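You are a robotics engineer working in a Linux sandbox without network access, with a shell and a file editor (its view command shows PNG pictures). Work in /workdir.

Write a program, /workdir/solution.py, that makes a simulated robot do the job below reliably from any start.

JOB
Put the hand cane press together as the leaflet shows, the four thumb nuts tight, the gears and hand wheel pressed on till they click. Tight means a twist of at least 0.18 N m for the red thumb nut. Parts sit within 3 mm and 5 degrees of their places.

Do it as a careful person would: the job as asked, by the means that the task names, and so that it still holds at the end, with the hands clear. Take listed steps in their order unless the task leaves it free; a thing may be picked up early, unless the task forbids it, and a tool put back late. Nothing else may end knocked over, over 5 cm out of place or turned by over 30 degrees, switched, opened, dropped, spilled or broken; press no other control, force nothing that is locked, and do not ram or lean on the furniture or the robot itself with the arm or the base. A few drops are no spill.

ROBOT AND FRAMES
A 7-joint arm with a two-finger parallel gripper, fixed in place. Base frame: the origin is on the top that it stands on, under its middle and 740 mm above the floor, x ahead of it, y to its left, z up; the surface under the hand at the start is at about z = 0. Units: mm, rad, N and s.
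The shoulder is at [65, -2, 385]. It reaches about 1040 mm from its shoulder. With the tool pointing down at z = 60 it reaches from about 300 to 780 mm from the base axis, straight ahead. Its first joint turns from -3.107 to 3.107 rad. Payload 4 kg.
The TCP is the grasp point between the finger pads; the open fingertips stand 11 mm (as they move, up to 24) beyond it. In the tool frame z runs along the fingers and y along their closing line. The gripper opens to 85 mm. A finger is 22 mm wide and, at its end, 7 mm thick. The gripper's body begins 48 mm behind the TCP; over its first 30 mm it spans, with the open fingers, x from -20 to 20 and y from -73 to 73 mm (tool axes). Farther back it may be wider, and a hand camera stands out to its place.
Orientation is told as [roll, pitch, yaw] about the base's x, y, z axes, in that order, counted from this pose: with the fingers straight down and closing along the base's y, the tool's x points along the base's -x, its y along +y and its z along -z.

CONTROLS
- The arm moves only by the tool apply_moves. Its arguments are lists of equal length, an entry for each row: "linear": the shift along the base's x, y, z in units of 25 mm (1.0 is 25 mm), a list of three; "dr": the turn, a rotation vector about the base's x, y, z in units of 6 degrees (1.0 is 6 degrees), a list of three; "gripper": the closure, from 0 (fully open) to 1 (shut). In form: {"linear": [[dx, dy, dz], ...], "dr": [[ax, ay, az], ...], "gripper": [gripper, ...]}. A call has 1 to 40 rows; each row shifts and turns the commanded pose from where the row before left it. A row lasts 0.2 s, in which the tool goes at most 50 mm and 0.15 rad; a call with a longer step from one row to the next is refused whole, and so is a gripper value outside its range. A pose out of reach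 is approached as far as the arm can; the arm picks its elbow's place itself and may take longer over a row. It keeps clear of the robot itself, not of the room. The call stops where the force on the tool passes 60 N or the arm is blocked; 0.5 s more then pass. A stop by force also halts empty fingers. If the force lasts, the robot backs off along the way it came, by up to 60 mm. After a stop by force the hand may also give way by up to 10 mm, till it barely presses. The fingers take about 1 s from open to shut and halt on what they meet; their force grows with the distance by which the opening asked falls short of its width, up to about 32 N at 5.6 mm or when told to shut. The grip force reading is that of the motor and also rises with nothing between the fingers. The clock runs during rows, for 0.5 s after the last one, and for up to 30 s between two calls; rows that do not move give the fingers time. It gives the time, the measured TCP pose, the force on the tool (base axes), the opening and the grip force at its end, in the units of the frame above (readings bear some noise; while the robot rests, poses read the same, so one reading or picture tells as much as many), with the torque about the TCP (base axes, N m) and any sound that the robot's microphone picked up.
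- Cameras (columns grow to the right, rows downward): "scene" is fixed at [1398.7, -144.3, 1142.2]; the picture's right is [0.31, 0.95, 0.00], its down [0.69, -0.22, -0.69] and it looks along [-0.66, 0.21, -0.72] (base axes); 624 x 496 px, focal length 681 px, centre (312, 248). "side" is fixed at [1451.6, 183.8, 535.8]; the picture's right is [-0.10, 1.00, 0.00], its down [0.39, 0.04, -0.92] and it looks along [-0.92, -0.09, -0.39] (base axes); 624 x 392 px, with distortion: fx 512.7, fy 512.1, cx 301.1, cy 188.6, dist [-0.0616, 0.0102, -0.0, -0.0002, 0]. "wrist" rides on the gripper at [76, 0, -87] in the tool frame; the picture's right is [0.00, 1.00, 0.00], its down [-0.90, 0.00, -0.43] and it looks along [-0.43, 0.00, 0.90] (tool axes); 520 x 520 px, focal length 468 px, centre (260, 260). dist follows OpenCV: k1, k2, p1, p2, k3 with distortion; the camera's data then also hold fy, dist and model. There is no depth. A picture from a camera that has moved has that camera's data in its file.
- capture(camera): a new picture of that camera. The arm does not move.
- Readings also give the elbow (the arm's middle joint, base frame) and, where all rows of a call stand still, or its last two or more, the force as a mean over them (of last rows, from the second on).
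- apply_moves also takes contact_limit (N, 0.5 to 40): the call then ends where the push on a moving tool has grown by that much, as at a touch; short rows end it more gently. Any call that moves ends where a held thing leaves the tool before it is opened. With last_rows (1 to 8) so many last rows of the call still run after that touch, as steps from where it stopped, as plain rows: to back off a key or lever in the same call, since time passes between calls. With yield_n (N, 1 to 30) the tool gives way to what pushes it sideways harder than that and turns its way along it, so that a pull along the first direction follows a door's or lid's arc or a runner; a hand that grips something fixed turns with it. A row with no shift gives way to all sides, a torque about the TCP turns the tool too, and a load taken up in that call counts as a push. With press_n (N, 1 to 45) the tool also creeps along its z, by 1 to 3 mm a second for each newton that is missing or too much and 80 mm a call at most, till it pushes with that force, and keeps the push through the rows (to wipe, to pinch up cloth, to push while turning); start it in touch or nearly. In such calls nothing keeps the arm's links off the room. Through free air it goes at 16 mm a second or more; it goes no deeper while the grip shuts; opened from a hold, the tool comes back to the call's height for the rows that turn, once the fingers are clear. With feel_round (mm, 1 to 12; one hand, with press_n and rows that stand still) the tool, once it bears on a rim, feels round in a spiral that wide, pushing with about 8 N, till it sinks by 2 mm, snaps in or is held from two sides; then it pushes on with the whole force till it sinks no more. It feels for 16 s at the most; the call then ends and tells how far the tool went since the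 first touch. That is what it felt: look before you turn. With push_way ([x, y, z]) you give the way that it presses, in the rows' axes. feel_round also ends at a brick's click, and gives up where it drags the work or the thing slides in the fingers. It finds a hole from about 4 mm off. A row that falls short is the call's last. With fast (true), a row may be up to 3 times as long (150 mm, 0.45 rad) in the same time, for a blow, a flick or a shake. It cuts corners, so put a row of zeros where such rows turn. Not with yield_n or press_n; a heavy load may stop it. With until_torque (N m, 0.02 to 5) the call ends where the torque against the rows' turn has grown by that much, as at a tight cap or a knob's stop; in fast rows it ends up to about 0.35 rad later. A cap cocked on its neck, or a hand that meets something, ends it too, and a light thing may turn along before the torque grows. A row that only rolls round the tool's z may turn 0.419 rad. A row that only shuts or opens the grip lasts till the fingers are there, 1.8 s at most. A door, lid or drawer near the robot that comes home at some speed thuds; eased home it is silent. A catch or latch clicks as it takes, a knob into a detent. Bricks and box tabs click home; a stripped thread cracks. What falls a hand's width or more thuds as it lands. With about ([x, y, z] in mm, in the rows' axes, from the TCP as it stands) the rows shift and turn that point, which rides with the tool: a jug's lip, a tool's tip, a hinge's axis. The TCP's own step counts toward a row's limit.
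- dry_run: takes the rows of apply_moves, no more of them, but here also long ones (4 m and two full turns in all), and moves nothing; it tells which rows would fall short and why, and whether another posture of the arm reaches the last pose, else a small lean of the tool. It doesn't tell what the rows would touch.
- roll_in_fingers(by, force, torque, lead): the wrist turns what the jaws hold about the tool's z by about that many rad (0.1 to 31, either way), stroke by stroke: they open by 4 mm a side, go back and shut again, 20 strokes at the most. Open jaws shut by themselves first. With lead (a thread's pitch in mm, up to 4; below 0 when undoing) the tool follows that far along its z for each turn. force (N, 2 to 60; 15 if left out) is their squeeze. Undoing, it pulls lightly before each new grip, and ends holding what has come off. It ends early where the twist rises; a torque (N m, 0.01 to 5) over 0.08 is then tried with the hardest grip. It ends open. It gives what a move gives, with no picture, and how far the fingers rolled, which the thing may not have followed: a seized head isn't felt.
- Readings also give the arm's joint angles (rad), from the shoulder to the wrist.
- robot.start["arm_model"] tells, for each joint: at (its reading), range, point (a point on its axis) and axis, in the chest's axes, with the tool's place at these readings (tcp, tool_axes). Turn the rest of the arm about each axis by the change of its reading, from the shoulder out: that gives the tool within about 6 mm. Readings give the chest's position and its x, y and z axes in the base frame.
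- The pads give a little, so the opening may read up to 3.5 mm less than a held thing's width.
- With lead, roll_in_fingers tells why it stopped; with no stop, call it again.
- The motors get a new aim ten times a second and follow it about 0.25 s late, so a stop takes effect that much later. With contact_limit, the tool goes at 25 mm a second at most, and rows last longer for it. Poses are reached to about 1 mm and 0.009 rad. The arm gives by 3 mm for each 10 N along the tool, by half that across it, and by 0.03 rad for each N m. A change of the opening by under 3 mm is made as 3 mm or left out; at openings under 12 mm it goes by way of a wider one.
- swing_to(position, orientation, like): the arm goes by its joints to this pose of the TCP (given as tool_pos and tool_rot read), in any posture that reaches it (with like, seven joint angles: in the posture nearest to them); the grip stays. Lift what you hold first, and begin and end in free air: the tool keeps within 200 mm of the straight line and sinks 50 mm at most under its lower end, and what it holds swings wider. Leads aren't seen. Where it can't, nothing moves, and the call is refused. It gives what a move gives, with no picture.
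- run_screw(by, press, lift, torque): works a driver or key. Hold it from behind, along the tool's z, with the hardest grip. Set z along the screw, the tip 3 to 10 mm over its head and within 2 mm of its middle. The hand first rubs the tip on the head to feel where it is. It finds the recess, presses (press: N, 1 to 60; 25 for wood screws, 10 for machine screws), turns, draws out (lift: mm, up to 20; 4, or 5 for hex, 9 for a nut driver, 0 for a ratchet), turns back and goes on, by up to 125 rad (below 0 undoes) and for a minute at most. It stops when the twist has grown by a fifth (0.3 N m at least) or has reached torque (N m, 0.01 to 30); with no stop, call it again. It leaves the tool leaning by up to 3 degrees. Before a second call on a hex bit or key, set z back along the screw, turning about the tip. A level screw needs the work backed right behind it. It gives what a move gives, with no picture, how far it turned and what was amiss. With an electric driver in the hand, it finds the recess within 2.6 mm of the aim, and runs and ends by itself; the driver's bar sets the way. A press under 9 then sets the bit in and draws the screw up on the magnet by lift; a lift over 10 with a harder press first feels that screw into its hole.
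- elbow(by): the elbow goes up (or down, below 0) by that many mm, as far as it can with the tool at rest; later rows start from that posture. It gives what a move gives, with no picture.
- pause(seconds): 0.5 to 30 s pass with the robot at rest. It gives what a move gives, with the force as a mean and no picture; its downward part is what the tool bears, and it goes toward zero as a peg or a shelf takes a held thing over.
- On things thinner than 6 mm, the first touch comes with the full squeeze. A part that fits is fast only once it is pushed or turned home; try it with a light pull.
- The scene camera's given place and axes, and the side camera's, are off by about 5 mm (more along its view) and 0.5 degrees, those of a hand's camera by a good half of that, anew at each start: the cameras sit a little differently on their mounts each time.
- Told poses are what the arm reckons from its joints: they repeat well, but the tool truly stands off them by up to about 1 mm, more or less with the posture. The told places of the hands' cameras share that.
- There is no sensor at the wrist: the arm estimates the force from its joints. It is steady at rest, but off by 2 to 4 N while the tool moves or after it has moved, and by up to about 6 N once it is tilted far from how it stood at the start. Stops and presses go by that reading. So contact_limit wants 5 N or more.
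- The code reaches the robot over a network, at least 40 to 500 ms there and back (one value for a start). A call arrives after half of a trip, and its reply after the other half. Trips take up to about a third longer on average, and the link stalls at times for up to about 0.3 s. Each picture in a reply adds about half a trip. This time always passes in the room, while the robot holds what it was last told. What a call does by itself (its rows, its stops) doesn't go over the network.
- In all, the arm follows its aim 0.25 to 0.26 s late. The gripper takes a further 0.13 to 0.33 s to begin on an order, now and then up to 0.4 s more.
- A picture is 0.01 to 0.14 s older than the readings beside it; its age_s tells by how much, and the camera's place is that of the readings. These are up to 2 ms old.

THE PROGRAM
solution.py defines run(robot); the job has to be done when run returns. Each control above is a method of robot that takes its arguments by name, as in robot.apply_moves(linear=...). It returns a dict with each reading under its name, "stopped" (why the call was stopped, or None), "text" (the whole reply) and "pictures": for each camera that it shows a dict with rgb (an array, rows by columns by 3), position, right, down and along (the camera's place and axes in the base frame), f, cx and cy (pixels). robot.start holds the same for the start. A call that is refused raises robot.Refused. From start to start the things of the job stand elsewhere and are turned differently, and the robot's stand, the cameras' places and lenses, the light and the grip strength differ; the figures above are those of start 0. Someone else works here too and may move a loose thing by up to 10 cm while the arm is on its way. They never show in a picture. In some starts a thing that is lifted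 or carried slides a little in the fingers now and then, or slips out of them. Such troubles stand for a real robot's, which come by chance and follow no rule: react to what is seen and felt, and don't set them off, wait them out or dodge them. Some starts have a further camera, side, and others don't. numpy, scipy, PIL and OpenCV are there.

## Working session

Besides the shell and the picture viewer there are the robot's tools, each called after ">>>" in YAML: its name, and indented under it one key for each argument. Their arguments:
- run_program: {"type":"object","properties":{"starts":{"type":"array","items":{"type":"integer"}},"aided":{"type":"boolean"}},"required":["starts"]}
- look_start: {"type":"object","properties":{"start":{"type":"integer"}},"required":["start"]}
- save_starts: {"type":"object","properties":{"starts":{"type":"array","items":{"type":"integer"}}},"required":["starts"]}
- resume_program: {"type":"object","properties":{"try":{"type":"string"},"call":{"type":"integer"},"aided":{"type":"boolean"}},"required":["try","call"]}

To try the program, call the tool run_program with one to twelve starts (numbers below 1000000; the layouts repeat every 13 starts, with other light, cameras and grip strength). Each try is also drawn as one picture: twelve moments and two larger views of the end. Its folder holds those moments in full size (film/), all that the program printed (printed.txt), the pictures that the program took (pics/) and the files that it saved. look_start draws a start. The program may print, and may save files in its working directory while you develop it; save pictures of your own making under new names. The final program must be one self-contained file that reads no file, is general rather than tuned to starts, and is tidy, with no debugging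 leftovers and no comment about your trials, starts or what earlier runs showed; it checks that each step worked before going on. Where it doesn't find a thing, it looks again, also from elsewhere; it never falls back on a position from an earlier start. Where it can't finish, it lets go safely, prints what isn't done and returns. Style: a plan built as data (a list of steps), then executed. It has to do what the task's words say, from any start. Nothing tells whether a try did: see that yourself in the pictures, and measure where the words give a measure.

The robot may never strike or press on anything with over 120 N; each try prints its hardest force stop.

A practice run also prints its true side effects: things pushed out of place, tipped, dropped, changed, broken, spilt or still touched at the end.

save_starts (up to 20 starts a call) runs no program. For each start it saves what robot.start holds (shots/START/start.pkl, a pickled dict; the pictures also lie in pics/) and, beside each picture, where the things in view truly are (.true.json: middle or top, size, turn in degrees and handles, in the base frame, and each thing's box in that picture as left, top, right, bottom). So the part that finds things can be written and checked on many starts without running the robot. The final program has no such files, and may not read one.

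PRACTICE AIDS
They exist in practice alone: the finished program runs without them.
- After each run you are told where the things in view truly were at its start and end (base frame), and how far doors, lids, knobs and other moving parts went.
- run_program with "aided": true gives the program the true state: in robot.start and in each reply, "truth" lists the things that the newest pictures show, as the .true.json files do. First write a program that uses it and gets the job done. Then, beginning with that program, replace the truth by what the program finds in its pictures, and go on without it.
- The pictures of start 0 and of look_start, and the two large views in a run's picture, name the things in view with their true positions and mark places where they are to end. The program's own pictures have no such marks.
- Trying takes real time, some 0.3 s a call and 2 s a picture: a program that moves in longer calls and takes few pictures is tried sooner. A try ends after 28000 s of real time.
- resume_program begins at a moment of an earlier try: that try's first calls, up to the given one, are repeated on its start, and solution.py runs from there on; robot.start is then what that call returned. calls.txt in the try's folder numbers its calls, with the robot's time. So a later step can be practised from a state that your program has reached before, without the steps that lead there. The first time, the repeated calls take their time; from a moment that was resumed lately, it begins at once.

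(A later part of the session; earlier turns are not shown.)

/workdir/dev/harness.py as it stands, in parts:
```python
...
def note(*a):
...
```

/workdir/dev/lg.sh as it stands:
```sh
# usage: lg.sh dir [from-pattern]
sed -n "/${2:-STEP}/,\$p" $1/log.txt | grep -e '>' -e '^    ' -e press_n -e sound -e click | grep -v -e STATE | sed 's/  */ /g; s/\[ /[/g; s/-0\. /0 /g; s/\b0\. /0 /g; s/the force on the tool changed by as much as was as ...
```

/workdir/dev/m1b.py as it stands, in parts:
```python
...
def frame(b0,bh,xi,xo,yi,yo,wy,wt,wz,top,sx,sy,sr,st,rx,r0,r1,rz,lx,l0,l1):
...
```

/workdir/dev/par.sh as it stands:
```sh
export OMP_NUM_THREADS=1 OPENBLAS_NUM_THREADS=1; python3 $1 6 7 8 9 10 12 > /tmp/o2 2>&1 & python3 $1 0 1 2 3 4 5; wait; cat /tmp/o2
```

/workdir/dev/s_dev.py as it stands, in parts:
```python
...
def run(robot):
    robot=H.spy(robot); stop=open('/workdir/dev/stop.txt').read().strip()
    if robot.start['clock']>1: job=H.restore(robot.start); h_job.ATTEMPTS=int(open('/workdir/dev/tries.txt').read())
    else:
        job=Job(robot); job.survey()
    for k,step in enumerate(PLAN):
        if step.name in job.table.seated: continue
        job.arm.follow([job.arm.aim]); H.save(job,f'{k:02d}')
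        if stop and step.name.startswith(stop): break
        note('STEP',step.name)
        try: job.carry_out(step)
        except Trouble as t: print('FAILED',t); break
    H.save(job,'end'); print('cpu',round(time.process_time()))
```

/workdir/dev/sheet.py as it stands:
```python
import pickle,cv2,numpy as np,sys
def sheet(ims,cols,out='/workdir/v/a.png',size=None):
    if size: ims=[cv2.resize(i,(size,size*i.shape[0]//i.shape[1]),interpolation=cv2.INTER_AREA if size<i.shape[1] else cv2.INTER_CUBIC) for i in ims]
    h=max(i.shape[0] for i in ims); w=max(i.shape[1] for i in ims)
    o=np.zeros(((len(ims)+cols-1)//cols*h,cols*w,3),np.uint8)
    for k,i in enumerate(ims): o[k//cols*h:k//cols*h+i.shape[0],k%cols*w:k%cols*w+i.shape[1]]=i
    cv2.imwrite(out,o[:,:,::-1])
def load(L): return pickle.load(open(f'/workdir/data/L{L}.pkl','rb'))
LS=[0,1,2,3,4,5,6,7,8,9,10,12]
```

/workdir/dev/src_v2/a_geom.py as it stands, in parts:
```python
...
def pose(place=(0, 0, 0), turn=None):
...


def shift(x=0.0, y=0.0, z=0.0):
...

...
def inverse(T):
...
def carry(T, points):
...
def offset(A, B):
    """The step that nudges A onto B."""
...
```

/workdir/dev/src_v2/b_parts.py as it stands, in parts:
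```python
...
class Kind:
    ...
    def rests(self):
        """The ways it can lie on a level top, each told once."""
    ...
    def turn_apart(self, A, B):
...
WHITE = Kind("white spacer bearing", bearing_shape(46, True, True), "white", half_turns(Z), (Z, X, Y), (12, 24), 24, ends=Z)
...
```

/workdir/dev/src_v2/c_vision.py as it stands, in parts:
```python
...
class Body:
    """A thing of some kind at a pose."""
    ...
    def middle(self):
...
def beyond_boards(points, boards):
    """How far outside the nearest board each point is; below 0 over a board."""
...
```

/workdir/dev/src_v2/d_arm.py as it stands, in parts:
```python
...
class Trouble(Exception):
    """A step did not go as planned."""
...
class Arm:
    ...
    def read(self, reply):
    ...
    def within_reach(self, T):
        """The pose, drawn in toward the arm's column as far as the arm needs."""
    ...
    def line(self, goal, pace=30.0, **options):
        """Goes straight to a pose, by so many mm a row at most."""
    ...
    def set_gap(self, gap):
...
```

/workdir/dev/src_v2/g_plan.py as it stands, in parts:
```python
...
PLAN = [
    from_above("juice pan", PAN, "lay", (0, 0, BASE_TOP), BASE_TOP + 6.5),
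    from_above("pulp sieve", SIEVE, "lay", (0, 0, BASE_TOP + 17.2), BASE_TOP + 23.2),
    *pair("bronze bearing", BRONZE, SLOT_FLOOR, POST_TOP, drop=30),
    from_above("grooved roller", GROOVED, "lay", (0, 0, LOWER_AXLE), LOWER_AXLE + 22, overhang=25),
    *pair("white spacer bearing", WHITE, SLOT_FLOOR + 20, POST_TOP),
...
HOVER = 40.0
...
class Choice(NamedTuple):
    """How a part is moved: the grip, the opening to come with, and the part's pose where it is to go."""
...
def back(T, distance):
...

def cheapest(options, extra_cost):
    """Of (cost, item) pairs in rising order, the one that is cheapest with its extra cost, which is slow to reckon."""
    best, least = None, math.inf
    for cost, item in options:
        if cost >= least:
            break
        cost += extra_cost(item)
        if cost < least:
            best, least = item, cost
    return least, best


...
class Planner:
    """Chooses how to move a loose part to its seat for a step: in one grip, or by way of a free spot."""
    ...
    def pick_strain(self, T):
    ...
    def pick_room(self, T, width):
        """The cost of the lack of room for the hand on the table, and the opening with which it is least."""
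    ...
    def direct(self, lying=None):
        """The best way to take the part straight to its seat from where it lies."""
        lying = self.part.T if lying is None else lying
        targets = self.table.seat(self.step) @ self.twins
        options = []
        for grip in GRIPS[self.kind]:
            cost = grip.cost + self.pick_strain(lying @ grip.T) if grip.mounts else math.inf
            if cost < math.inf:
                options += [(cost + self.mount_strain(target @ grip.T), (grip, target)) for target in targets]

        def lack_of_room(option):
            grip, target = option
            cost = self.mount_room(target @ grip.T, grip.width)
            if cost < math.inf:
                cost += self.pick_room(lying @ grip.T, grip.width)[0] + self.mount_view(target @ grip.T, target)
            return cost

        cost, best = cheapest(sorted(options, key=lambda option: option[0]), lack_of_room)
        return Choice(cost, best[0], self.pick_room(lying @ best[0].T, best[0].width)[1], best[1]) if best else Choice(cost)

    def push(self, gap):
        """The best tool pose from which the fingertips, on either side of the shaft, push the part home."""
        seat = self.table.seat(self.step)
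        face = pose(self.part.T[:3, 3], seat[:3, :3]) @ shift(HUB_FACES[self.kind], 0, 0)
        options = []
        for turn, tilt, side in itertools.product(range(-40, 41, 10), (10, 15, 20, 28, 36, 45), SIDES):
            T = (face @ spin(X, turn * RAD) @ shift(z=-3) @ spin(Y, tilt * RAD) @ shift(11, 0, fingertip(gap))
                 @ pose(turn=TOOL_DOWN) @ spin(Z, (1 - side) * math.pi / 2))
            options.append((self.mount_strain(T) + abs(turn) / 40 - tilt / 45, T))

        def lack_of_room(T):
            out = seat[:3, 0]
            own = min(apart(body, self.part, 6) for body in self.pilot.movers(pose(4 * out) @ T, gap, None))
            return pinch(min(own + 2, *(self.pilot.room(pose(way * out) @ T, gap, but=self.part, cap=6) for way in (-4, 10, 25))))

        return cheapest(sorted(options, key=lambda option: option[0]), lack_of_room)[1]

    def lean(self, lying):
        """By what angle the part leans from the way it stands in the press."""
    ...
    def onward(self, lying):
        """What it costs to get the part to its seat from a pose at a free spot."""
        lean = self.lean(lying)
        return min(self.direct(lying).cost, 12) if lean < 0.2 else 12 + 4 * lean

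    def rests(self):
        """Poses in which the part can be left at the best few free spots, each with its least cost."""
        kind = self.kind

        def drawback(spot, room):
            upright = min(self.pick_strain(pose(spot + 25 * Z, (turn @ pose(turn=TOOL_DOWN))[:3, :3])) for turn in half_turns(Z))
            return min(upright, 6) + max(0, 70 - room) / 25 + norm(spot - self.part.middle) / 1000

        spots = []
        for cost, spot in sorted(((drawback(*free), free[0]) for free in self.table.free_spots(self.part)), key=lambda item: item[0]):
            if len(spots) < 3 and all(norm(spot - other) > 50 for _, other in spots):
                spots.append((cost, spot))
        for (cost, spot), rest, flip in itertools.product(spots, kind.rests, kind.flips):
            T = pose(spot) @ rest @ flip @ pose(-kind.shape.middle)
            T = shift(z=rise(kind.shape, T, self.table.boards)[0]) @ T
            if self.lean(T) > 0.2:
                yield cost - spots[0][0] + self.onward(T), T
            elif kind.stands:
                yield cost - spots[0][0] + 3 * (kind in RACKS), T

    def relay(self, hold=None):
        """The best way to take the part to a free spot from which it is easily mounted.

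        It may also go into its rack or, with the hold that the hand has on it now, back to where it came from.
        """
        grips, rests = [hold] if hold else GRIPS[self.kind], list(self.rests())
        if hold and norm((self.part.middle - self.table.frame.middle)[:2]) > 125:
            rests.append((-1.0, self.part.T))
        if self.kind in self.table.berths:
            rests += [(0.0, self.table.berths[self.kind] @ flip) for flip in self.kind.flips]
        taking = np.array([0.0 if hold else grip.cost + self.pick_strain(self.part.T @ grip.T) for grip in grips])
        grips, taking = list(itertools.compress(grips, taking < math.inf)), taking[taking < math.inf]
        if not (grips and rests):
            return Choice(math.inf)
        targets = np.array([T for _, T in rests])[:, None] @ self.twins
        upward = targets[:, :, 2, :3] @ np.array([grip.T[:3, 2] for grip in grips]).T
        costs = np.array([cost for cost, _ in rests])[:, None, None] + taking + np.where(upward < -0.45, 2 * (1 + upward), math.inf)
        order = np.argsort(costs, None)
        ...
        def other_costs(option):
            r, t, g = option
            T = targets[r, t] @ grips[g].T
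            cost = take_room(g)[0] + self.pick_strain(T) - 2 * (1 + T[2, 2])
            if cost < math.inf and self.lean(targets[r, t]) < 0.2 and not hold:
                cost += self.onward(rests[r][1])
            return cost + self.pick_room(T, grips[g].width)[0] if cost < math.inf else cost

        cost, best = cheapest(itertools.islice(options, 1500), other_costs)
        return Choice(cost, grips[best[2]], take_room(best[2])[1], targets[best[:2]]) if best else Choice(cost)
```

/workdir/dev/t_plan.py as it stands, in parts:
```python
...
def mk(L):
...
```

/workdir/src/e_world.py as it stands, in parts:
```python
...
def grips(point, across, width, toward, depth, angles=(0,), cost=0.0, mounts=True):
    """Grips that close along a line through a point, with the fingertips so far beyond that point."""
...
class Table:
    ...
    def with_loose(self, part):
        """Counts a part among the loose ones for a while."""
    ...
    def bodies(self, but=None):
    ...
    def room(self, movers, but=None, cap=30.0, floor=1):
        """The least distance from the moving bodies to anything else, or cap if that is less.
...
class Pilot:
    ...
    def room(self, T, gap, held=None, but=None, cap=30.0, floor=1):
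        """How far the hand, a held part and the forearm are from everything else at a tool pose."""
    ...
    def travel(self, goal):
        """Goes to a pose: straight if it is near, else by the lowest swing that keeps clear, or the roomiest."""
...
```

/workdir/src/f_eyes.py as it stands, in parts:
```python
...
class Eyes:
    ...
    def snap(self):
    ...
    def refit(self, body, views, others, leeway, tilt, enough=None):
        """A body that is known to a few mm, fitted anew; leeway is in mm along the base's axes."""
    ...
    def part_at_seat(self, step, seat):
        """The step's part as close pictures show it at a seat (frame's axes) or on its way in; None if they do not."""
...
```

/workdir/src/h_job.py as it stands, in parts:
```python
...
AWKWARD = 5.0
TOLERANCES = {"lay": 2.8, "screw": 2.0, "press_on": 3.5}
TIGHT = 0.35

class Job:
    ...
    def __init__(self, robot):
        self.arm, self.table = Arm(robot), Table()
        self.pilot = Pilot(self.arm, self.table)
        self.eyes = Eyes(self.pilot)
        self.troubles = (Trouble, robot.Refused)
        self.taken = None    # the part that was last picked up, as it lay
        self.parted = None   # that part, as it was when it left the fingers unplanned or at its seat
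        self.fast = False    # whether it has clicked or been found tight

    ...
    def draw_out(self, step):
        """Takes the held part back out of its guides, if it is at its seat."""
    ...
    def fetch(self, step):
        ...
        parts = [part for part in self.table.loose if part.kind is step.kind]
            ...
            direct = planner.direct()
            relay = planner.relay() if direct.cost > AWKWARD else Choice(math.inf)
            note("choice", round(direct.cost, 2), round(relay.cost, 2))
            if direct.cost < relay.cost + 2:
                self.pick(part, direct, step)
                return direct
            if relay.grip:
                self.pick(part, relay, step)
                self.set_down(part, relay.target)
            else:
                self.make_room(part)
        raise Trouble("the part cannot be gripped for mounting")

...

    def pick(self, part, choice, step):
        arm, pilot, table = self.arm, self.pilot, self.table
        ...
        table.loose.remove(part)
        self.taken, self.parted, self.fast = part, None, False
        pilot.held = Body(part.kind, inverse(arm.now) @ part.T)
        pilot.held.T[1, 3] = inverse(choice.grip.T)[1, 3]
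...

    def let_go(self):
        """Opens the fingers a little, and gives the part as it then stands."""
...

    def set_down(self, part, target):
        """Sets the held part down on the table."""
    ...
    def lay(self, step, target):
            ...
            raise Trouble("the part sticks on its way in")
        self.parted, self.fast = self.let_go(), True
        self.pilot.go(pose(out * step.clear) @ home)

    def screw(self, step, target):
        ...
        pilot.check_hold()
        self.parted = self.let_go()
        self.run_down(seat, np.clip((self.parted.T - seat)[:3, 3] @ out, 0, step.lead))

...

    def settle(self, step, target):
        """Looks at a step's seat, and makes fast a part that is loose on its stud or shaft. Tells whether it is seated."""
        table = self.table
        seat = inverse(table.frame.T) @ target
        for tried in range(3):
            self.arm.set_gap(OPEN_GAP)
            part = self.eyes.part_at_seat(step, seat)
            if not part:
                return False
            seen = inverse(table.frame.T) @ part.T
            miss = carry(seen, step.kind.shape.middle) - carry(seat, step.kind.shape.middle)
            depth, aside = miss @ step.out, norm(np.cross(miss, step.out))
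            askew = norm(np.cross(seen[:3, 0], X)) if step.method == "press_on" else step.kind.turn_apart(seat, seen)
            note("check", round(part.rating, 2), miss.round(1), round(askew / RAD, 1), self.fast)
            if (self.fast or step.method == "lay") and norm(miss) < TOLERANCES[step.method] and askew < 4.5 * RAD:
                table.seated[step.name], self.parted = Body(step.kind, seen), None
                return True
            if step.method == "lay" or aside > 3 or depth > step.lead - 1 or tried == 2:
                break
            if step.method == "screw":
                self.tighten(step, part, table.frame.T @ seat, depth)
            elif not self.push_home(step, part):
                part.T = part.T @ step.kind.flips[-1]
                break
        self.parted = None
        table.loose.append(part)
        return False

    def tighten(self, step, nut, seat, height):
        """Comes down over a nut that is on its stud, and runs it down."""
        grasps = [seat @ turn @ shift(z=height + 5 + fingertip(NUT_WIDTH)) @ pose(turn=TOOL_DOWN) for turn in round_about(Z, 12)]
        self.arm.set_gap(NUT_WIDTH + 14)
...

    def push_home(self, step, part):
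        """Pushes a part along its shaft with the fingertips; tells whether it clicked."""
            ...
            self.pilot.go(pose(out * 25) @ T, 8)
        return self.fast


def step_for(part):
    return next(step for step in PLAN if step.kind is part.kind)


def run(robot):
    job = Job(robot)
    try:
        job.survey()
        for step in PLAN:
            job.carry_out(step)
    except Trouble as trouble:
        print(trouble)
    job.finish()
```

```bash
cd /workdir && cat > dev/t_w5.py <<'EOF'
import sys; sys.path.insert(0,'/workdir/dev')
from t_plan import *
from vis import eul
j=mk(5); t=j.table
for st in PLAN[:6]:
    p=min((p for p in t.loose if p.kind is st.kind),key=lambda p:Planner(j,p,st).direct().cost)
    t.loose.remove(p); t.seated[st.name]=Body(st.kind,st.seat)
st=PLAN[6]; p=[p for p in t.loose if p.kind is WHITE][0]
print(p.T.round(2), beyond_boards(p.middle[None],t.boards))
for f in WHITE.flips:
    q=Body(WHITE,p.T@f); t.loose.remove(p); t.loose.append(q)
    pl=Planner(j,q,st); t0=time.time(); r=pl.relay(); print(r.cost, r.target.round(2), time.time()-t0)
    ok=[(round(pl.pick_strain(q.T@g.T)+g.cost+pl.pick_room(q.T@g.T,g.width)[0],1),(q.T@g.T)[:3,2].round(2).tolist(),round(g.width)) for g in GRIPS[WHITE] if pl.pick_strain(q.T@g.T)<math.inf]
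    print(sorted(set((a,tuple(b),c) for a,b,c in ok if a<math.inf)))
    t.loose.remove(q); t.loose.append(p)
EOF
python3 dev/t_w5.py; ls runs/014_start5 | head -30; cat shots/5/*.true.json 2>/dev/null | head -0
```

```text
[[ -0.    -0.98   0.21 421.04]
 [  0.     0.21   0.98 256.63]
 [ -1.     0.     0.    11.37]
 [  0.     0.     0.     1.  ]] [39.21872649]
19.659789574678204 [[  0.     0.26   0.97 223.15]
 [ -0.     0.97  -0.26 460.77]
 [ -1.    -0.     0.    10.9 ]
 [  0.     0.     0.     1.  ]] 0.7634255886077881
[(np.float64(1.4), (-0.0, 0.0, -1.0), 38), (np.float64(1.4), (-0.0, 0.0, -1.0), 46), (np.float64(1.6), (-0.25, 0.05, -0.97), 46), (np.float64(1.8), (-0.49, 0.1, -0.87), 46), (np.float64(1.8), (-0.25, 0.05, -0.97), 46), (np.float64(1.8), (-0.0, 0.0, -1.0), 38), (np.float64(1.8), (-0.0, 0.0, -1.0), 46), (np.float64(1.9), (-0.05, -0.25, -0.97), 38), (np.float64(1.9), (0.49, -0.1, -0.87), 46), (np.float64(2.0), (-0.25, 0.05, -0.97), 46), (np.float64(2.3), (-0.25, 0.05, -0.97), 46), (np.float64(2.3), (0.49, -0.1, -0.87), 46), (np.float64(2.4), (-0.05, -0.25, -0.97), 38), (np.float64(2.6), (0.05, 0.25, -0.97), 38), (np.float64(2.7), (-0.49, 0.1, -0.87), 46), (np.float64(2.7), (0.25, -0.05, -0.97), 46), (np.float64(2.7), (0.69, -0.15, -0.71), 46), (np.float64(2.8), (0.25, -0.05, -0.97), 46), (np.float64(3.1), (0.05, 0.25, -0.97), 38), (np.float64(3.3), (-0.69, 0.15, -0.71), 46), (np.float64(3.3), (-0.49, 0.1, -0.87), 46), (np.float64(4.0), (0.49, -0.1, -0.87), 46), (np.float64(4.2), (-0.69, 0.15, -0.71), 46), (np.float64(4.2), (-0.49, 0.1, -0.87), 46), (np.float64(4.4), (0.49, -0.1, -0.87), 46), (np.float64(5.0), (0.69, -0.15, -0.71), 46)]
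19.659789574678207 [[  0.    -0.26  -0.97 267.58]
 [  0.     0.97  -0.26 460.77]
 [  1.     0.     0.    10.9 ]
 [  0.     0.     0.     1.  ]] 0.6204099655151367
[(np.float64(1.4), (-0.0, 0.0, -1.0), 38), (np.float64(1.4), (-0.0, 0.0, -1.0), 46), (np.float64(1.6), (-0.25, 0.05, -0.97), 46), (np.float64(1.8), (-0.49, 0.1, -0.87), 46), (np.float64(1.8), (-0.25, 0.05, -0.97), 46), (np.float64(1.8), (-0.0, 0.0, -1.0), 38), (np.float64(1.8), (-0.0, 0.0, -1.0), 46), (np.float64(1.9), (-0.05, -0.25, -0.97), 38), (np.float64(1.9), (0.49, -0.1, -0.87), 46), (np.float64(2.0), (-0.25, 0.05, -0.97), 46), (np.float64(2.3), (-0.25, 0.05, -0.97), 46), (np.float64(2.3), (0.49, -0.1, -0.87), 46), (np.float64(2.4), (-0.05, -0.25, -0.97), 38), (np.float64(2.6), (0.05, 0.25, -0.97), 38), (np.float64(2.7), (-0.49, 0.1, -0.87), 46), (np.float64(2.7), (0.25, -0.05, -0.97), 46), (np.float64(2.7), (0.69, -0.15, -0.71), 46), (np.float64(2.8), (0.25, -0.05, -0.97), 46), (np.float64(3.1), (0.05, 0.25, -0.97), 38), (np.float64(3.3), (-0.69, 0.15, -0.71), 46), (np.float64(3.3), (-0.49, 0.1, -0.87), 46), (np.float64(4.0), (0.49, -0.1, -0.87), 46), (np.float64(4.2), (-0.69, 0.15, -0.71), 46), (np.float64(4.2), (-0.49, 0.1, -0.87), 46), (np.float64(4.4), (0.49, -0.1, -0.87), 46), (np.float64(5.0), (0.69, -0.15, -0.71), 46)]
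calls.txt
film
film.png
log.txt
o001_frame.jpg
o004_frame.jpg
o036_furn.jpg
pics
printed.txt
solution.py
```

```bash
cd /workdir && cat >> dev/t_w5.py <<'EOF'
print('----')
pl=Planner(j,p,st); r=pl.relay(); p.T=r.target
pl=Planner(j,p,st)
for g in GRIPS[WHITE]:
    T=p.T@g.T
    if abs(g.width-37.7)<1 and T[2,2]<-0.45: print(T[:3,2].round(2),round(g.cost,1),round(pl.pick_strain(T),1),pl.pick_room(T,g.width), [round(j.room(back(T,d),g.width+18,but=p,floor=1),1) for d in (0,12,40)])
rs=list(pl.rests()); print(len(rs), sum(pl.lean(T)<.2 for c,T in rs), sorted(set(tuple(carry(T,WHITE.shape.middle)[:2].round()) for c,T in rs)))
EOF
python3 dev/t_w5.py | sed -n '/----/,$p'
```

```text
----
[ 0. -0. -1.] 1.5 0.0 (0.0, np.float64(55.7)) [np.float64(14.0), np.float64(26.0), 30.0]
[ 0. -0. -1.] 1.5 0.0 (inf, np.float64(44.7)) [np.float64(-0.2), np.float64(-0.2), np.float64(4.1)]
[ 0. -0. -1.] 1.0 0.0 (0.0, np.float64(55.7)) [np.float64(9.0), np.float64(21.0), 30.0]
[ 0. -0. -1.] 1.0 0.0 (inf, np.float64(44.7)) [np.float64(-0.2), np.float64(-0.2), np.float64(1.9)]
[-0.25  0.07 -0.97] 1.5 0.1 (inf, np.float64(44.7)) [np.float64(4.3), np.float64(1.6), np.float64(-2.7)]
[-0.25  0.07 -0.97] 1.5 0.1 (inf, np.float64(44.7)) [np.float64(-13.5), np.float64(-13.3), np.float64(-12.9)]
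[-0.25  0.07 -0.97] 1.0 0.1 (inf, np.float64(44.7)) [np.float64(5.6), np.float64(2.5), np.float64(-2.5)]
[-0.25  0.07 -0.97] 1.0 0.1 (inf, np.float64(44.7)) [np.float64(-13.2), np.float64(-13.5), np.float64(-12.9)]
[-0.48  0.13 -0.87] 1.5 0.3 (inf, np.float64(44.7)) [np.float64(-30.3), np.float64(-30.3), np.float64(-30.3)]
[-0.48  0.13 -0.87] 1.5 0.3 (inf, np.float64(44.7)) [np.float64(-30.3), np.float64(-30.3), np.float64(-30.3)]
[-0.48  0.13 -0.87] 1.0 0.3 (inf, np.float64(44.7)) [np.float64(-30.3), np.float64(-30.3), np.float64(-30.3)]
[-0.48  0.13 -0.87] 1.0 0.3 (inf, np.float64(44.7)) [np.float64(-30.3), np.float64(-30.3), np.float64(-30.3)]
[-0.68  0.18 -0.71] 1.5 1.1 (inf, np.float64(44.7)) [np.float64(-2.0), np.float64(-0.3), np.float64(-6.5)]
[-0.68  0.18 -0.71] 1.5 0.6 (inf, np.float64(44.7)) [np.float64(-2.0), np.float64(-0.3), np.float64(-6.5)]
[-0.68  0.18 -0.71] 1.0 1.1 (inf, np.float64(44.7)) [np.float64(-0.3), np.float64(-2.1), np.float64(-6.0)]
[-0.68  0.18 -0.71] 1.0 0.6 (inf, np.float64(44.7)) [np.float64(-0.3), np.float64(-2.1), np.float64(-6.0)]
[-0.84  0.22 -0.5 ] 1.5 1.6 (inf, np.float64(44.7)) [np.float64(-14.8), np.float64(-3.2), np.float64(-11.2)]
[-0.84  0.22 -0.5 ] 1.5 1.0 (inf, np.float64(44.7)) [np.float64(-14.8), np.float64(-3.2), np.float64(-11.2)]
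[-0.84  0.22 -0.5 ] 1.0 1.6 (inf, np.float64(44.7)) [np.float64(-19.6), np.float64(-8.0), np.float64(-11.6)]
[-0.84  0.22 -0.5 ] 1.0 1.0 (inf, np.float64(44.7)) [np.float64(-19.6), np.float64(-8.0), np.float64(-11.6)]
[ 0.84 -0.22 -0.5 ] 1.5 1.0 (inf, np.float64(44.7)) [np.float64(-8.4), np.float64(-2.4), np.float64(-1.2)]
[ 0.84 -0.22 -0.5 ] 1.5 2.0 (inf, np.float64(44.7)) [np.float64(-1.1), np.float64(-1.2), np.float64(-1.2)]
[ 0.84 -0.22 -0.5 ] 1.0 1.0 (inf, np.float64(44.7)) [np.float64(-10.9), np.float64(-4.9), np.float64(-1.2)]
[ 0.84 -0.22 -0.5 ] 1.0 2.0 (inf, np.float64(44.7)) [np.float64(-1.1), np.float64(-1.1), np.float64(-1.2)]
[ 0.68 -0.18 -0.71] 1.5 0.6 (inf, np.float64(44.7)) [np.float64(-47.0), np.float64(-43.9), np.float64(-21.2)]
[ 0.68 -0.18 -0.71] 1.5 1.3 (inf, np.float64(44.7)) [np.float64(-47.0), np.float64(-43.9), np.float64(-21.2)]
[ 0.68 -0.18 -0.71] 1.0 0.6 (inf, np.float64(44.7)) [np.float64(-48.2), np.float64(-45.4), np.float64(-25.8)]
[ 0.68 -0.18 -0.71] 1.0 1.3 (inf, np.float64(44.7)) [np.float64(-48.2), np.float64(-45.4), np.float64(-25.8)]
[ 0.48 -0.13 -0.87] 1.5 0.3 (inf, np.float64(44.7)) [np.float64(-1.0), np.float64(-1.1), np.float64(-1.0)]
[ 0.48 -0.13 -0.87] 1.5 0.3 (0.0, np.float64(55.7)) [np.float64(8.1), np.float64(11.0), np.float64(11.4)]
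[ 0.48 -0.13 -0.87] 1.0 0.3 (inf, np.float64(44.7)) [np.float64(-0.9), np.float64(-1.1), np.float64(-1.0)]
[ 0.48 -0.13 -0.87] 1.0 0.3 (np.float64(0.599721008332439), np.float64(55.7)) [np.float64(3.8), np.float64(10.9), np.float64(11.4)]
[ 0.25 -0.07 -0.97] 1.5 0.1 (0.0, np.float64(55.7)) [np.float64(7.5), np.float64(10.7), np.float64(18.2)]
[ 0.25 -0.07 -0.97] 1.5 0.1 (0.0, np.float64(55.7)) [np.float64(11.0), np.float64(22.6), 30.0]
[ 0.25 -0.07 -0.97] 1.0 0.1 (0.0, np.float64(55.7)) [np.float64(6.2), np.float64(9.4), np.float64(16.9)]
[ 0.25 -0.07 -0.97] 1.0 0.1 (0.0, np.float64(55.7)) [np.float64(6.2), np.float64(17.8), 30.0]
216 36 [(np.float64(199.0), np.float64(380.0)), (np.float64(199.0), np.float64(455.0)), (np.float64(201.0), np.float64(368.0)), (np.float64(201.0), np.float64(443.0)), (np.float64(206.0), np.float64(357.0)), (np.float64(206.0), np.float64(432.0)), (np.float64(213.0), np.float64(347.0)), (np.float64(213.0), np.float64(422.0)), (np.float64(222.0), np.float64(340.0)), (np.float64(222.0), np.float64(415.0)), (np.float64(233.0), np.float64(335.0)), (np.float64(233.0), np.float64(410.0)), (np.float64(245.0), np.float64(334.0)), (np.float64(245.0), np.float64(380.0)), (np.float64(245.0), np.float64(409.0)), (np.float64(245.0), np.float64(455.0)), (np.float64(257.0), np.float64(335.0)), (np.float64(257.0), np.float64(410.0)), (np.float64(257.0), np.float64(424.0)), (np.float64(257.0), np.float64(499.0)), (np.float64(268.0), np.float64(340.0)), (np.float64(268.0), np.float64(415.0)), (np.float64(268.0), np.float64(420.0)), (np.float64(268.0), np.float64(495.0)), (np.float64(278.0), np.float64(347.0)), (np.float64(278.0), np.float64(412.0)), (np.float64(278.0), np.float64(422.0)), (np.float64(278.0), np.float64(487.0)), (np.float64(285.0), np.float64(357.0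)), (np.float64(285.0), np.float64(403.0)), (np.float64(285.0), np.float64(432.0)), (np.float64(285.0), np.float64(478.0)), (np.float64(290.0), np.float64(368.0)), (np.float64(290.0), np.float64(392.0)), (np.float64(290.0), np.float64(443.0)), (np.float64(290.0), np.float64(467.0)), (np.float64(291.0), np.float64(380.0)), (np.float64(291.0), np.float64(455.0)), (np.float64(399.0), np.float64(30.0)), (np.float64(401.0), np.float64(18.0)), (np.float64(406.0), np.float64(7.0)), (np.float64(413.0), np.float64(-3.0)), (np.float64(422.0), np.float64(-10.0)), (np.float64(433.0), np.float64(-15.0)), (np.float64(445.0), np.float64(-16.0)), (np.float64(445.0), np.float64(30.0)), (np.float64(457.0), np.float64(-15.0)), (np.float64(457.0), np.float64(74.0)), (np.float64(468.0), np.float64(-10.0)), (np.float64(468.0), np.float64(70.0)), (np.float64(478.0), np.float64(-3.0)), (np.float64(478.0), np.float64(62.0)), (np.float64(485.0), np.float64(7.0)), (np.float64(485.0), np.float64(53.0)), (np.float64(490.0), np.float64(18.0)), (np.float64(490.0), np.float64(42.0)), (np.float64(491.0), np.float64(30.0))]
```

```bash
cd /workdir && python3 - <<'EOF'
def sub(fn,a,b,n=1):
    s=open(fn).read(); assert s.count(a)>=1,(fn,a); open(fn,'w').write(s.replace(a,b,n))
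f='src/g_plan.py'
sub(f,'''        lean = self.lean(lying)
        return min(self.direct(lying).cost, 12) if lean < 0.2 else 12 + 4 * lean
''','''        if self.lean(lying) < 0.2:
            return min(self.direct(lying).cost, 12)
        righting = [(grip.cost + self.pick_strain(lying @ grip.T), grip) for grip in GRIPS[self.kind] if grip.T[2, 2] < -0.7 and grip.cost < 2]
        righting.sort(key=lambda option: option[0])
        return min(cheapest(righting, lambda grip: self.pick_room(lying @ grip.T, grip.width)[0])[0], 8)
''')
sub(f,'''rest @ flip @ pose(-kind.shape.middle)''','''rest @ pose(-kind.shape.middle) @ flip''')
sub(f,'''                yield cost - spots[0][0] + self.onward(T), T''','''                yield cost - spots[0][0] + 12 + 4 * self.lean(T), T''')
sub(f,'''            if cost < math.inf and self.lean(targets[r, t]) < 0.2 and not hold:
                cost += self.onward(rests[r][1])
            return cost + self.pick_room(T, grips[g].width)[0] if cost < math.inf else cost
''','''            if cost < math.inf:
                cost += self.pick_room(T, grips[g].width)[0]
            return cost + self.onward(rests[r][1]) if cost < math.inf and not hold else cost
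''')
sub(f,'''def cheapest(options, extra_cost):
    """Of (cost, item) pairs in rising order, the one that is cheapest with its extra cost, which is slow to reckon."""
    best, least = None, math.inf
''','''def cheapest(options, extra_cost, least=math.inf):
    """Of (cost, item) pairs in rising order, the one that is cheapest with its extra cost, which is slow to reckon."""
    best = None
''')
sub(f,'''    def relay(self, hold=None):
        """The best way to take the part to a free spot from which it is easily mounted.
''','''    def relay(self, hold=None, most=math.inf):
        """The best way, at a cost under most, to take the part to a free spot from which it is easily mounted.
''')
sub(f,'''rests += [(0.0, self.table.berths''','''rests += [(2.0, self.table.berths''')
sub(f,'''itertools.islice(options, 1500), other_costs)
        return Choice(cost, grips[best[2]], take_room(best[2])[1], targets[best[:2]]) if best else Choice(cost)''','''itertools.islice(options, 1500), other_costs, most)
        return Choice(cost, grips[best[2]], take_room(best[2])[1], targets[best[:2]]) if best else Choice(math.inf)''')
f='src/h_job.py'
sub(f,'''            relay = planner.relay() if direct.cost > AWKWARD else Choice(math.inf)
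            note("choice", round(direct.cost, 2), round(relay.cost, 2))
            if direct.cost < relay.cost + 2:
                self.pick(part, direct, step)
                return direct
            if relay.grip:
                self.pick(part, relay, step)
                self.set_down(part, relay.target)
            else:
''','''            relay = planner.relay(most=direct.cost - 2) if direct.cost > AWKWARD else Choice(math.inf)
            note("choice", round(direct.cost, 2), round(relay.cost, 2))
            if relay.grip:
                self.pick(part, relay, step)
                self.set_down(part, relay.target)
            elif direct.grip:
                self.pick(part, direct, step)
                return direct
            else:
''')
sub('dev/t_plan.py','''r=pl.relay()
            if r.cost+2>=c.cost: break''','''r=pl.relay(most=c.cost-2)
            if not r.grip: break''')
EOF
time bash dev/par.sh dev/t_plan.py | tr '|' '\n' | grep -e 'R\[' -e '^[0-9]' -e '<' -e bra -e inf | tr '\n' '|' | sed 's/|\([0-9]* jui\)/\n\1/g'
```

```text
0 jui 0.2 | thu R[inf>2.2:17,30 lean46>0] 0.1 | bra 1.1 
1 jui 3.4(12,12) | bro R[inf>1.7:15,15 lean0>0] 0.3 | thu R[inf>3.3:30,30 lean1>0] 0.1<7s> | thu R[inf>1.5:21,30 lean50>0] 0.1<7s> | bra 4.2(15,23) 
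2 jui 3.5(0,0) | thu R[inf>1.6:29,30 lean1>0] 0.1<6s> | thu R[inf>1.2:14,15 lean1>0] 0.1<5s> | thu R[inf>1.4:15,30 lean45>0] 0.1<7s> | bra 5.1(9,10)<5s> 
3 jui 3.6(12,12) | thu R[inf>1.9:29,30 lean1>0] 0.1 | thu R[inf>1.6:29,30 lean1>0] 0.1 | bra 5.1(0,0)<5s> | bla 4.3(9,9)<4s> 
4 jui 3.6(12,12) | thu R[inf>1.6:29,30 lean1>0] 0.1 | thu R[inf>1.3:14,15 lean1>0] 0.2<4s> | thu R[inf>1.2:11,15 lean4>0] 0.1<4s> | bra 3.0(10,10) 
5 jui 4.1(24,24) | bro R[inf>1.4:15,15 lean0>0] 0.3 | whi R[inf>22.5:0,0 lean90>90] R[inf>5.5:45,45 lean90>0] 0.9<14s> | thu R[inf>1.6:14,15 lean1>0] 0.1 | thu R[inf>1.6:29,30 lean1>0] 0.1 | bra 5.4(0,0)<31s> 
6 jui 3.7(24,24) | thu R[inf>1.3:15,15 lean0>0] 0.1 | thu R[inf>1.6:30,30 lean1>0] 0.1 | thu R[inf>1.2:14,15 lean1>0] 0.1 | thu R[inf>17.3:15,30 lean90>45] 0.7<7s> | bra 5.0(1,0)<5s> 
7 jui 3.6(12,12) | thu R[inf>1.3:14,15 lean1>0] 0.2<5s> | thu R[inf>1.6:29,30 lean1>0] 0.1 | bra 2.9(9,10) 
8 jui 3.3(24,24) | bro R[inf>1.3:20,20 lean2>0] 0.3 | whi R[inf>1.4:15,15 lean0>0] 0.3 | thu R[inf>1.8:29,30 lean1>0] 0.2 | bra 6.2(1,0)<47s> 
9 jui 2.4(6,12) | thu R[inf>1.6:30,30 lean0>0] 0.1 | thu R[inf>1.6:28,30 lean2>0] 0.1 | thu R[inf>26.8:46,17 lean43>45] 0.7<12s> | bra 5.3(1,0)<5s> 
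10 jui 3.9(12,12) | thu R[inf>1.5:17,30 lean14>0] 0.1 | bra 4.3(10,10) 
12 jui 4.9(24,24) | bro R[inf>1.3:20,20 lean1>0] 0.3 | thu R[inf>1.4:15,15 lean1>0] 0.3 | thu R[inf>3.1:22,60 lean47>0] 0.3<4s> | bra 4.4(9,10) |
real	3m3.307s
user	5m57.464s
sys	0m0.357s
```

```bash
cd /workdir && : > dev/stop.txt && echo 3 > dev/tries.txt && sed -i "s/    H.save(job,'end'); print/    job.finish(); H.save(job,'end'); print/" dev/s_dev.py && cp dev/s_dev.py solution.py
```

```text
(no output)
```

>>> resume_program:
  try: "020_start9"
  call: 740

```text
start 9: the program ran to its end; ended at 2544 s after 129 calls; force stops 0; side effects: none; picture: runs/027_start9/film.png
truly, at the start (base frame, mm): green cane press frame middle [578.0, 24.0, 95.0], turned -41.0 degrees; steel juice pan middle [228.0, -271.0, 19.0], turned 117.0 degrees; pulp sieve middle [355.0, -109.0, 19.0], turned 46.0 degrees; bronze bearing middle [332.0, -354.0, 18.0], turned 129.0 degrees; white spacer bearing middle [522.0, -161.0, 27.0], turned 138.0 degrees; black pressure bearing middle [347.0, -219.0, 27.0], turned -35.0 degrees; green yoke middle [413.0, -160.0, 14.0], turned 135.0 degrees; bronze bearing middle [379.0, -372.0, 18.0], turned 46.0 degrees; white spacer bearing middle [417.0, -333.0, 31.0], turned 46.0 degrees; black pressure bearing middle [455.0, -293.0, 27.0], turned 46.0 degrees; green yoke middle [540.0, -263.0, 14.0], turned -129.0 degrees; grooved short roller middle [734.0, 232.0, 30.0], turned 134.0 degrees; fluted long roller middle [688.0, 292.0, 30.0], turned 136.0 degrees; red thumb nut middle [773.0, 36.0, 16.0], turned 171.0 degrees; red thumb nut middle [846.0, 56.0, 16.0], turned -115.0 degrees; red thumb nut middle [944.0, 134.0, 11.0],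 turned -70.0 degrees
truly, at the end (base frame, mm): green cane press frame middle [578.0, 24.0, 95.0], turned -41.0 degrees; steel juice pan middle [577.0, 23.0, 28.0], turned -42.0 degrees; pulp sieve middle [577.0, 23.0, 44.0], turned 138.0 degrees; bronze bearing middle [626.0, -18.0, 75.0], turned -42.0 degrees; white spacer bearing middle [530.0, 67.0, 108.0], turned -42.0 degrees; black pressure bearing middle [530.0, 67.0, 150.0], turned 138.0 degrees; green yoke middle [530.0, 66.0, 174.0], turned -41.0 degrees; bronze bearing middle [530.0, 67.0, 75.0], turned -42.0 degrees; white spacer bearing middle [626.0, -19.0, 108.0], turned 138.0 degrees; black pressure bearing middle [626.0, -19.0, 150.0], turned -42.0 degrees; green yoke middle [626.0, -19.0, 174.0], turned 139.0 degrees; grooved short roller middle [584.0, 19.0, 84.0], turned 53.0 degrees; fluted long roller middle [590.0, 13.0, 130.0], turned 86.0 degrees; red thumb nut middle [644.0, 2.0, 187.0], turned -158.0 degrees; red thumb nut middle [548.0, 87.0, 187.0], turned 91.0 degrees; red thumb nut middle [512.0, 46.0, 187.0], turned -147.0 degrees
resumed 026_start9/state_001_16.pkl
The press is put together.
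cpu 80
```

```bash
cd /workdir; bash dev/lg.sh runs/027_start9 STEP 230; ls runs/027_start9
```

```text
 > STEP brass gear
 > search [('brass gear', 1.01, [733.0, 117.0, 31.2, -0.1, 0.1, 45.1])] 1.5s
 > search ('NONE', ['hand wheel']) 0.0s
 > choice 5.44 inf
 > pick 64 1.1 [0 0 -1.] [0 0 -1.]
 > hover 1.06 [-0.23 -0.37 0.12 0 0 0 ]
 > gripped 44.8 45.5 [0.06 0.39 -0.26 0 0 0 ]
 > sight 1.12 [0.77 -0.92 -0.25 0 -0.01 0 ] 0.0 [0 0 0 0 0 0.]
 > sight 0.0 [0 0 0 0 0 0.] 0.0 [0.081 -0.379 -0.11 0 0 -0.001]
 > entry [-0.37 -0.25 0.07 0 0 0 ]
 > entered None 3.3 lead 12
 > shoved 12 -2.5 True
 > pulled -0.9 1.297823544115627
 > register 0.94 [-0.349 -0.252 -0.209 0 0 -0.002]
 > check 0.89 [0.1 0.2 0.2] 0.4 True
 > STEP black gear
 > search [('black gear', 1.02, [771.7, 155.6, 31.2, -9.2, 0.1, 45.1])] 0.7s
 > search ('NONE', ['hand wheel']) 1.2s
 > choice 4.61 inf
 > pick 64 1.1 [0.11 -0.11 -0.99] [0 -0.16 -0.99]
 > hover 1.03 [0.26 0.48 0.26 0 0 0 ]
 > gripped 45.6 45.5 [-0.35 -0.42 0.29 0 0 0 ]
 > sight 1.03 [0.79 0.21 -0.06 0 0 0 ] 0.95 [-0.111 0.632 -0.025 -0.001 0.001 -0.001]
 > sight 0.99 [0.14 -0.07 -0.63 0 0 0 ] 1.03 [-0.11 0.698 -0.3 0 0.001 -0.003]
 > entry [0.59 0.61 0.16 0 0.01 0 ]
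 > entered None 25.6 lead 33
 > shoved 12 -1.9 True
 > pulled -0.3 -1.324386015567418
 > register 0.96 [0.331 -0.09 -0.001 -0.002 -0.001 0 ]
 > check 0.92 [0 -0.3 0 ] 0.2 True
 > STEP hand wheel
 > search [('hand wheel', 1.07, [890.9, 212.1, 65.6, -0.0, 0.2, 45.1])] 1.5s
 > choice 2.45 inf
 > pick 33 1.1 [0.5 0.5 -0.71] [0.71 0 -0.71]
 > hover 0.9 [-0.33 -0.43 0.74 0 0 0 ]
 > gripped 15.2 14.8 [0.27 -0.3 -0.6 0 0 0 ]
 > sight 0.9 [0.84 -0.07 1.51 0 0 0 ] 0.0 [0 0 0 0 0 0.]
 > sight 0.9 [-0.09 -0.09 0 0 0 0 ] 0.0 [-0.397 0 0.006 0 0 -0.004]
 > entry [-0.03 0.18 0.27 0 0 0 ]
 > entered None 12.4 lead 20
 > shoved 12 -4.9 False
 > shoved 21 -5.2 False
 > pulled -6.2 5.089885946603308
 > register 0.95 [-0.008 -0.111 -0.02 -0.002 -0.001 0 ]
 > check 0.93 [-0.8 -0.9 -0.1] 0.5 False
 > shoved 12 -1.6 True
 > register 0.91 [0.173 0.144 0.132 0 0 0 ]
 > check 0.97 [-2.2 -1.2 0.3] 0.5 True
calls.txt
film
film.png
log.txt
o009_brass_gear.jpg
o009_hand_wheel.jpg
o022_sight.jpg
o025_sight.jpg
o039_check.jpg
o048_black_gear.jpg
o048_hand_wheel.jpg
o061_sight.jpg
o064_sight.jpg
o076_check.jpg
o084_hand_wheel.jpg
o097_sight.jpg
o100_sight.jpg
o114_check.jpg
o126_check.jpg
pics
printed.txt
solution.py
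state_001_16.pkl
state_040_17.pkl
state_077_18.pkl
state_129_end.pkl
```

View /workdir/runs/027_start9/film.png

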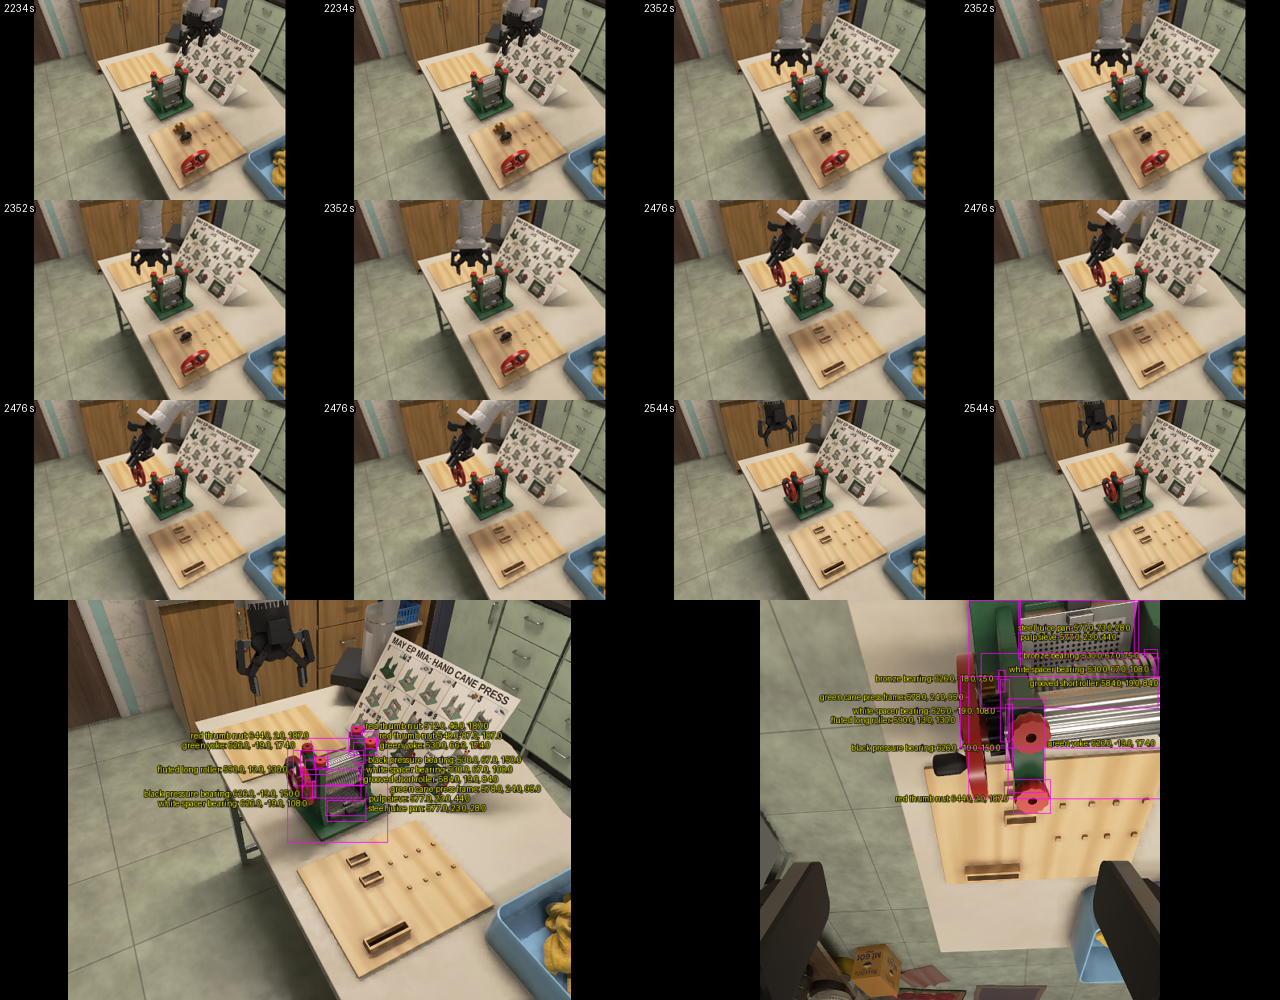

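```bash
cd /workdir && python3 - <<'EOF'
def sub(fn,a,b,n=1):
    s=open(fn).read(); assert s.count(a)>=1,(fn,a); open(fn,'w').write(s.replace(a,b,n))
f='src/h_job.py'
s=open(f).read()
a=s.index('    def pick(self, part, choice, step):'); b=s.index('    def let_go(self):')
s=s[:a]+'''    def grasp(self, part, choice):
        """Comes up to a part, looks at it once more, and shuts the fingers on it."""
        arm, pilot = self.arm, self.pilot
        note("pick", round(choice.gap), round(choice.grip.cost, 1), (part.T @ choice.grip.T)[:3, 2].round(2))
        arm.set_gap(choice.gap)
        pilot.travel(back(part.T @ choice.grip.T, HOVER))
        seen = self.eyes.refit(part, [self.eyes.snap()], self.table.bodies(part), [1, 1, 0.5], 0.015)
        note("hover", round(seen.rating, 2), offset(part.T, seen.T).round(2))
        if seen.rating < 0.55:
            raise Trouble("the part is no longer where it was")
        part.T = seen.T
        T = part.T @ choice.grip.T
        pilot.go(back(T, 20), rest=False)
        if arm.line(T, 5, contact_limit=9) and offset(arm.now, T)[2] > 2.5:
            pilot.go(back(T, HOVER))
            raise Trouble("the fingers met something")
        arm.set_gap(0)
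        note("gripped", arm.gap, choice.grip.width, offset(T, arm.now).round(2))
        if abs(arm.gap - choice.grip.width + 1) > 3.5:
            arm.set_gap(choice.gap)
            pilot.go(back(T, HOVER))
            raise Trouble("the grip is not on the part")

    def pick(self, part, choice, step):
        arm, pilot = self.arm, self.pilot
        self.grasp(part, choice)
        self.table.loose.remove(part)
        self.taken, self.parted, self.fast = part, None, False
        pilot.held = Body(part.kind, inverse(arm.now) @ part.T)
        pilot.held.T[1, 3] = inverse(choice.grip.T)[1, 3]
        self.draw_out(step)
        pilot.go(arm.within_reach(shift(z=45) @ arm.aim), 15)

'''+s[b:]
a=s.index('    def settle(self, step, target):'); b=s.index('    def tighten(')
s=s[:a]+'''    def settle(self, step, target):
        """Looks at a step's seat, and makes fast a part that is loose on its stud or shaft. Tells whether it is seated."""
        table = self.table
        seat = inverse(table.frame.T) @ target
        for tries_left in (3, 2, 1, 0):
            self.arm.set_gap(OPEN_GAP)
            part = self.eyes.part_at_seat(step, seat)
            clicked = self.fast and step.method == "press_on"
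            if not (part or clicked):
                return False
            seen = inverse(table.frame.T) @ part.T if part else seat
            miss = carry(seen, step.kind.shape.middle) - carry(seat, step.kind.shape.middle)
            depth, aside = miss @ step.out, norm(np.cross(miss, step.out))
            note("check", part and round(part.rating, 2), miss.round(1), round(step.kind.turn_apart(seat, seen) / RAD, 1), self.fast)
            if clicked and depth < -1.3 and tries_left > 1:
                self.pull_back(step, part, -depth)
            elif clicked or (self.fast and norm(miss) < 2.8 and step.kind.turn_apart(seat, seen) < 4.5 * RAD):
                table.seated[step.name], self.parted = Body(step.kind, seen), None
                return True
            elif step.method == "lay" or aside > 3 or depth > step.lead - 1 or not tries_left:
                break
            elif step.method == "screw":
                self.tighten(step, part, table.frame.T @ seat, depth)
            elif not self.push_home(step, part):
                part.T = part.T @ step.kind.flips[-1]
                break
        self.parted = None
        table.loose.append(part)
        return False

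'''+s[b:]
s=s.replace('''        return self.fast


def step_for''','''        return self.fast

    def pull_back(self, step, part, distance):
        """Takes hold of a part that has clicked onto its shaft, and draws the roller back to the middle of its play."""
        choice = Planner(self.pilot, part, step).hold()
        if choice.grip:
            with self.table.with_loose(part):
                self.grasp(part, choice)
            self.arm.line(pose(self.table.frame.T[:3, 0] * (distance + 1)) @ self.arm.aim, 2)
            note("pulled back", self.arm.force)
            self.arm.set_gap(choice.gap)
            self.pilot.go(back(self.arm.aim, HOVER), 15)


def step_for''')
s=s.replace('''TOLERANCES = {"lay": 2.8, "screw": 2.0, "press_on": 3.5}
''','')
s=s.replace('''        self.taken, self.parted, self.fast = part, None, False
''','''        self.taken, self.parted, self.fast = part, None, step.method == "lay"
''').replace('''        self.parted, self.fast = self.let_go(), True
''','''        self.parted = self.let_go()
''').replace('''# whether it has clicked or been found tight''','''# whether it has clicked, has been found tight, or needs neither''')
open(f,'w').write(s)
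f='src/g_plan.py'
sub(f,'''    def push(self, gap):''','''    def hold(self, lying=None, among=None):
        """The best grip on the part as it lies."""
        lying = self.part.T if lying is None else lying
        options = [(grip.cost + self.pick_strain(lying @ grip.T), grip) for grip in filter(among, GRIPS[self.kind])]
        cost, grip = cheapest(options, lambda grip: self.pick_room(lying @ grip.T, grip.width)[0])
        return Choice(cost, grip, self.pick_room(lying @ grip.T, grip.width)[1]) if grip else Choice(cost)

    def push(self, gap):''')
sub(f,'''        righting = [(grip.cost + self.pick_strain(lying @ grip.T), grip) for grip in GRIPS[self.kind] if grip.T[2, 2] < -0.7 and grip.cost < 2]
        righting.sort(key=lambda option: option[0])
        return min(cheapest(righting, lambda grip: self.pick_room(lying @ grip.T, grip.width)[0])[0], 8)
''','''        return min(self.hold(lying, among=lambda grip: grip.T[2, 2] < -0.7 and grip.cost < 2).cost, 8)
''')
sub(f,'''    """Of (cost, item) pairs in rising order, the one that is cheapest with its extra cost, which is slow to reckon."""
    best = None
    for cost, item in options:''','''    """Of (cost, item) pairs, the one that is cheapest with its extra cost, which is slow to reckon."""
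    best = None
    for cost, item in sorted(options, key=lambda option: option[0]):''')
s=open(f).read().replace('cheapest(sorted(options, key=lambda option: option[0]), ','cheapest(options, '); open(f,'w').write(s)
EOF
grep -n "cheapest" src/*.py
```

```text
src/f_eyes.py:38:        """Tool poses from which the wrist camera faces a point, with their costs, the cheapest first."""
src/g_plan.py:81:def cheapest(options, extra_cost, least=math.inf):
src/g_plan.py:82:    """Of (cost, item) pairs, the one that is cheapest with its extra cost, which is slow to reckon."""
src/g_plan.py:173:        cost, best = cheapest(options, lack_of_room)
src/g_plan.py:180:        cost, grip = cheapest(options, lambda grip: self.pick_room(lying @ grip.T, grip.width)[0])
src/g_plan.py:198:        return cheapest(options, lack_of_room)[1]
src/g_plan.py:260:        cost, best = cheapest(itertools.islice(options, 1500), other_costs, most)
```

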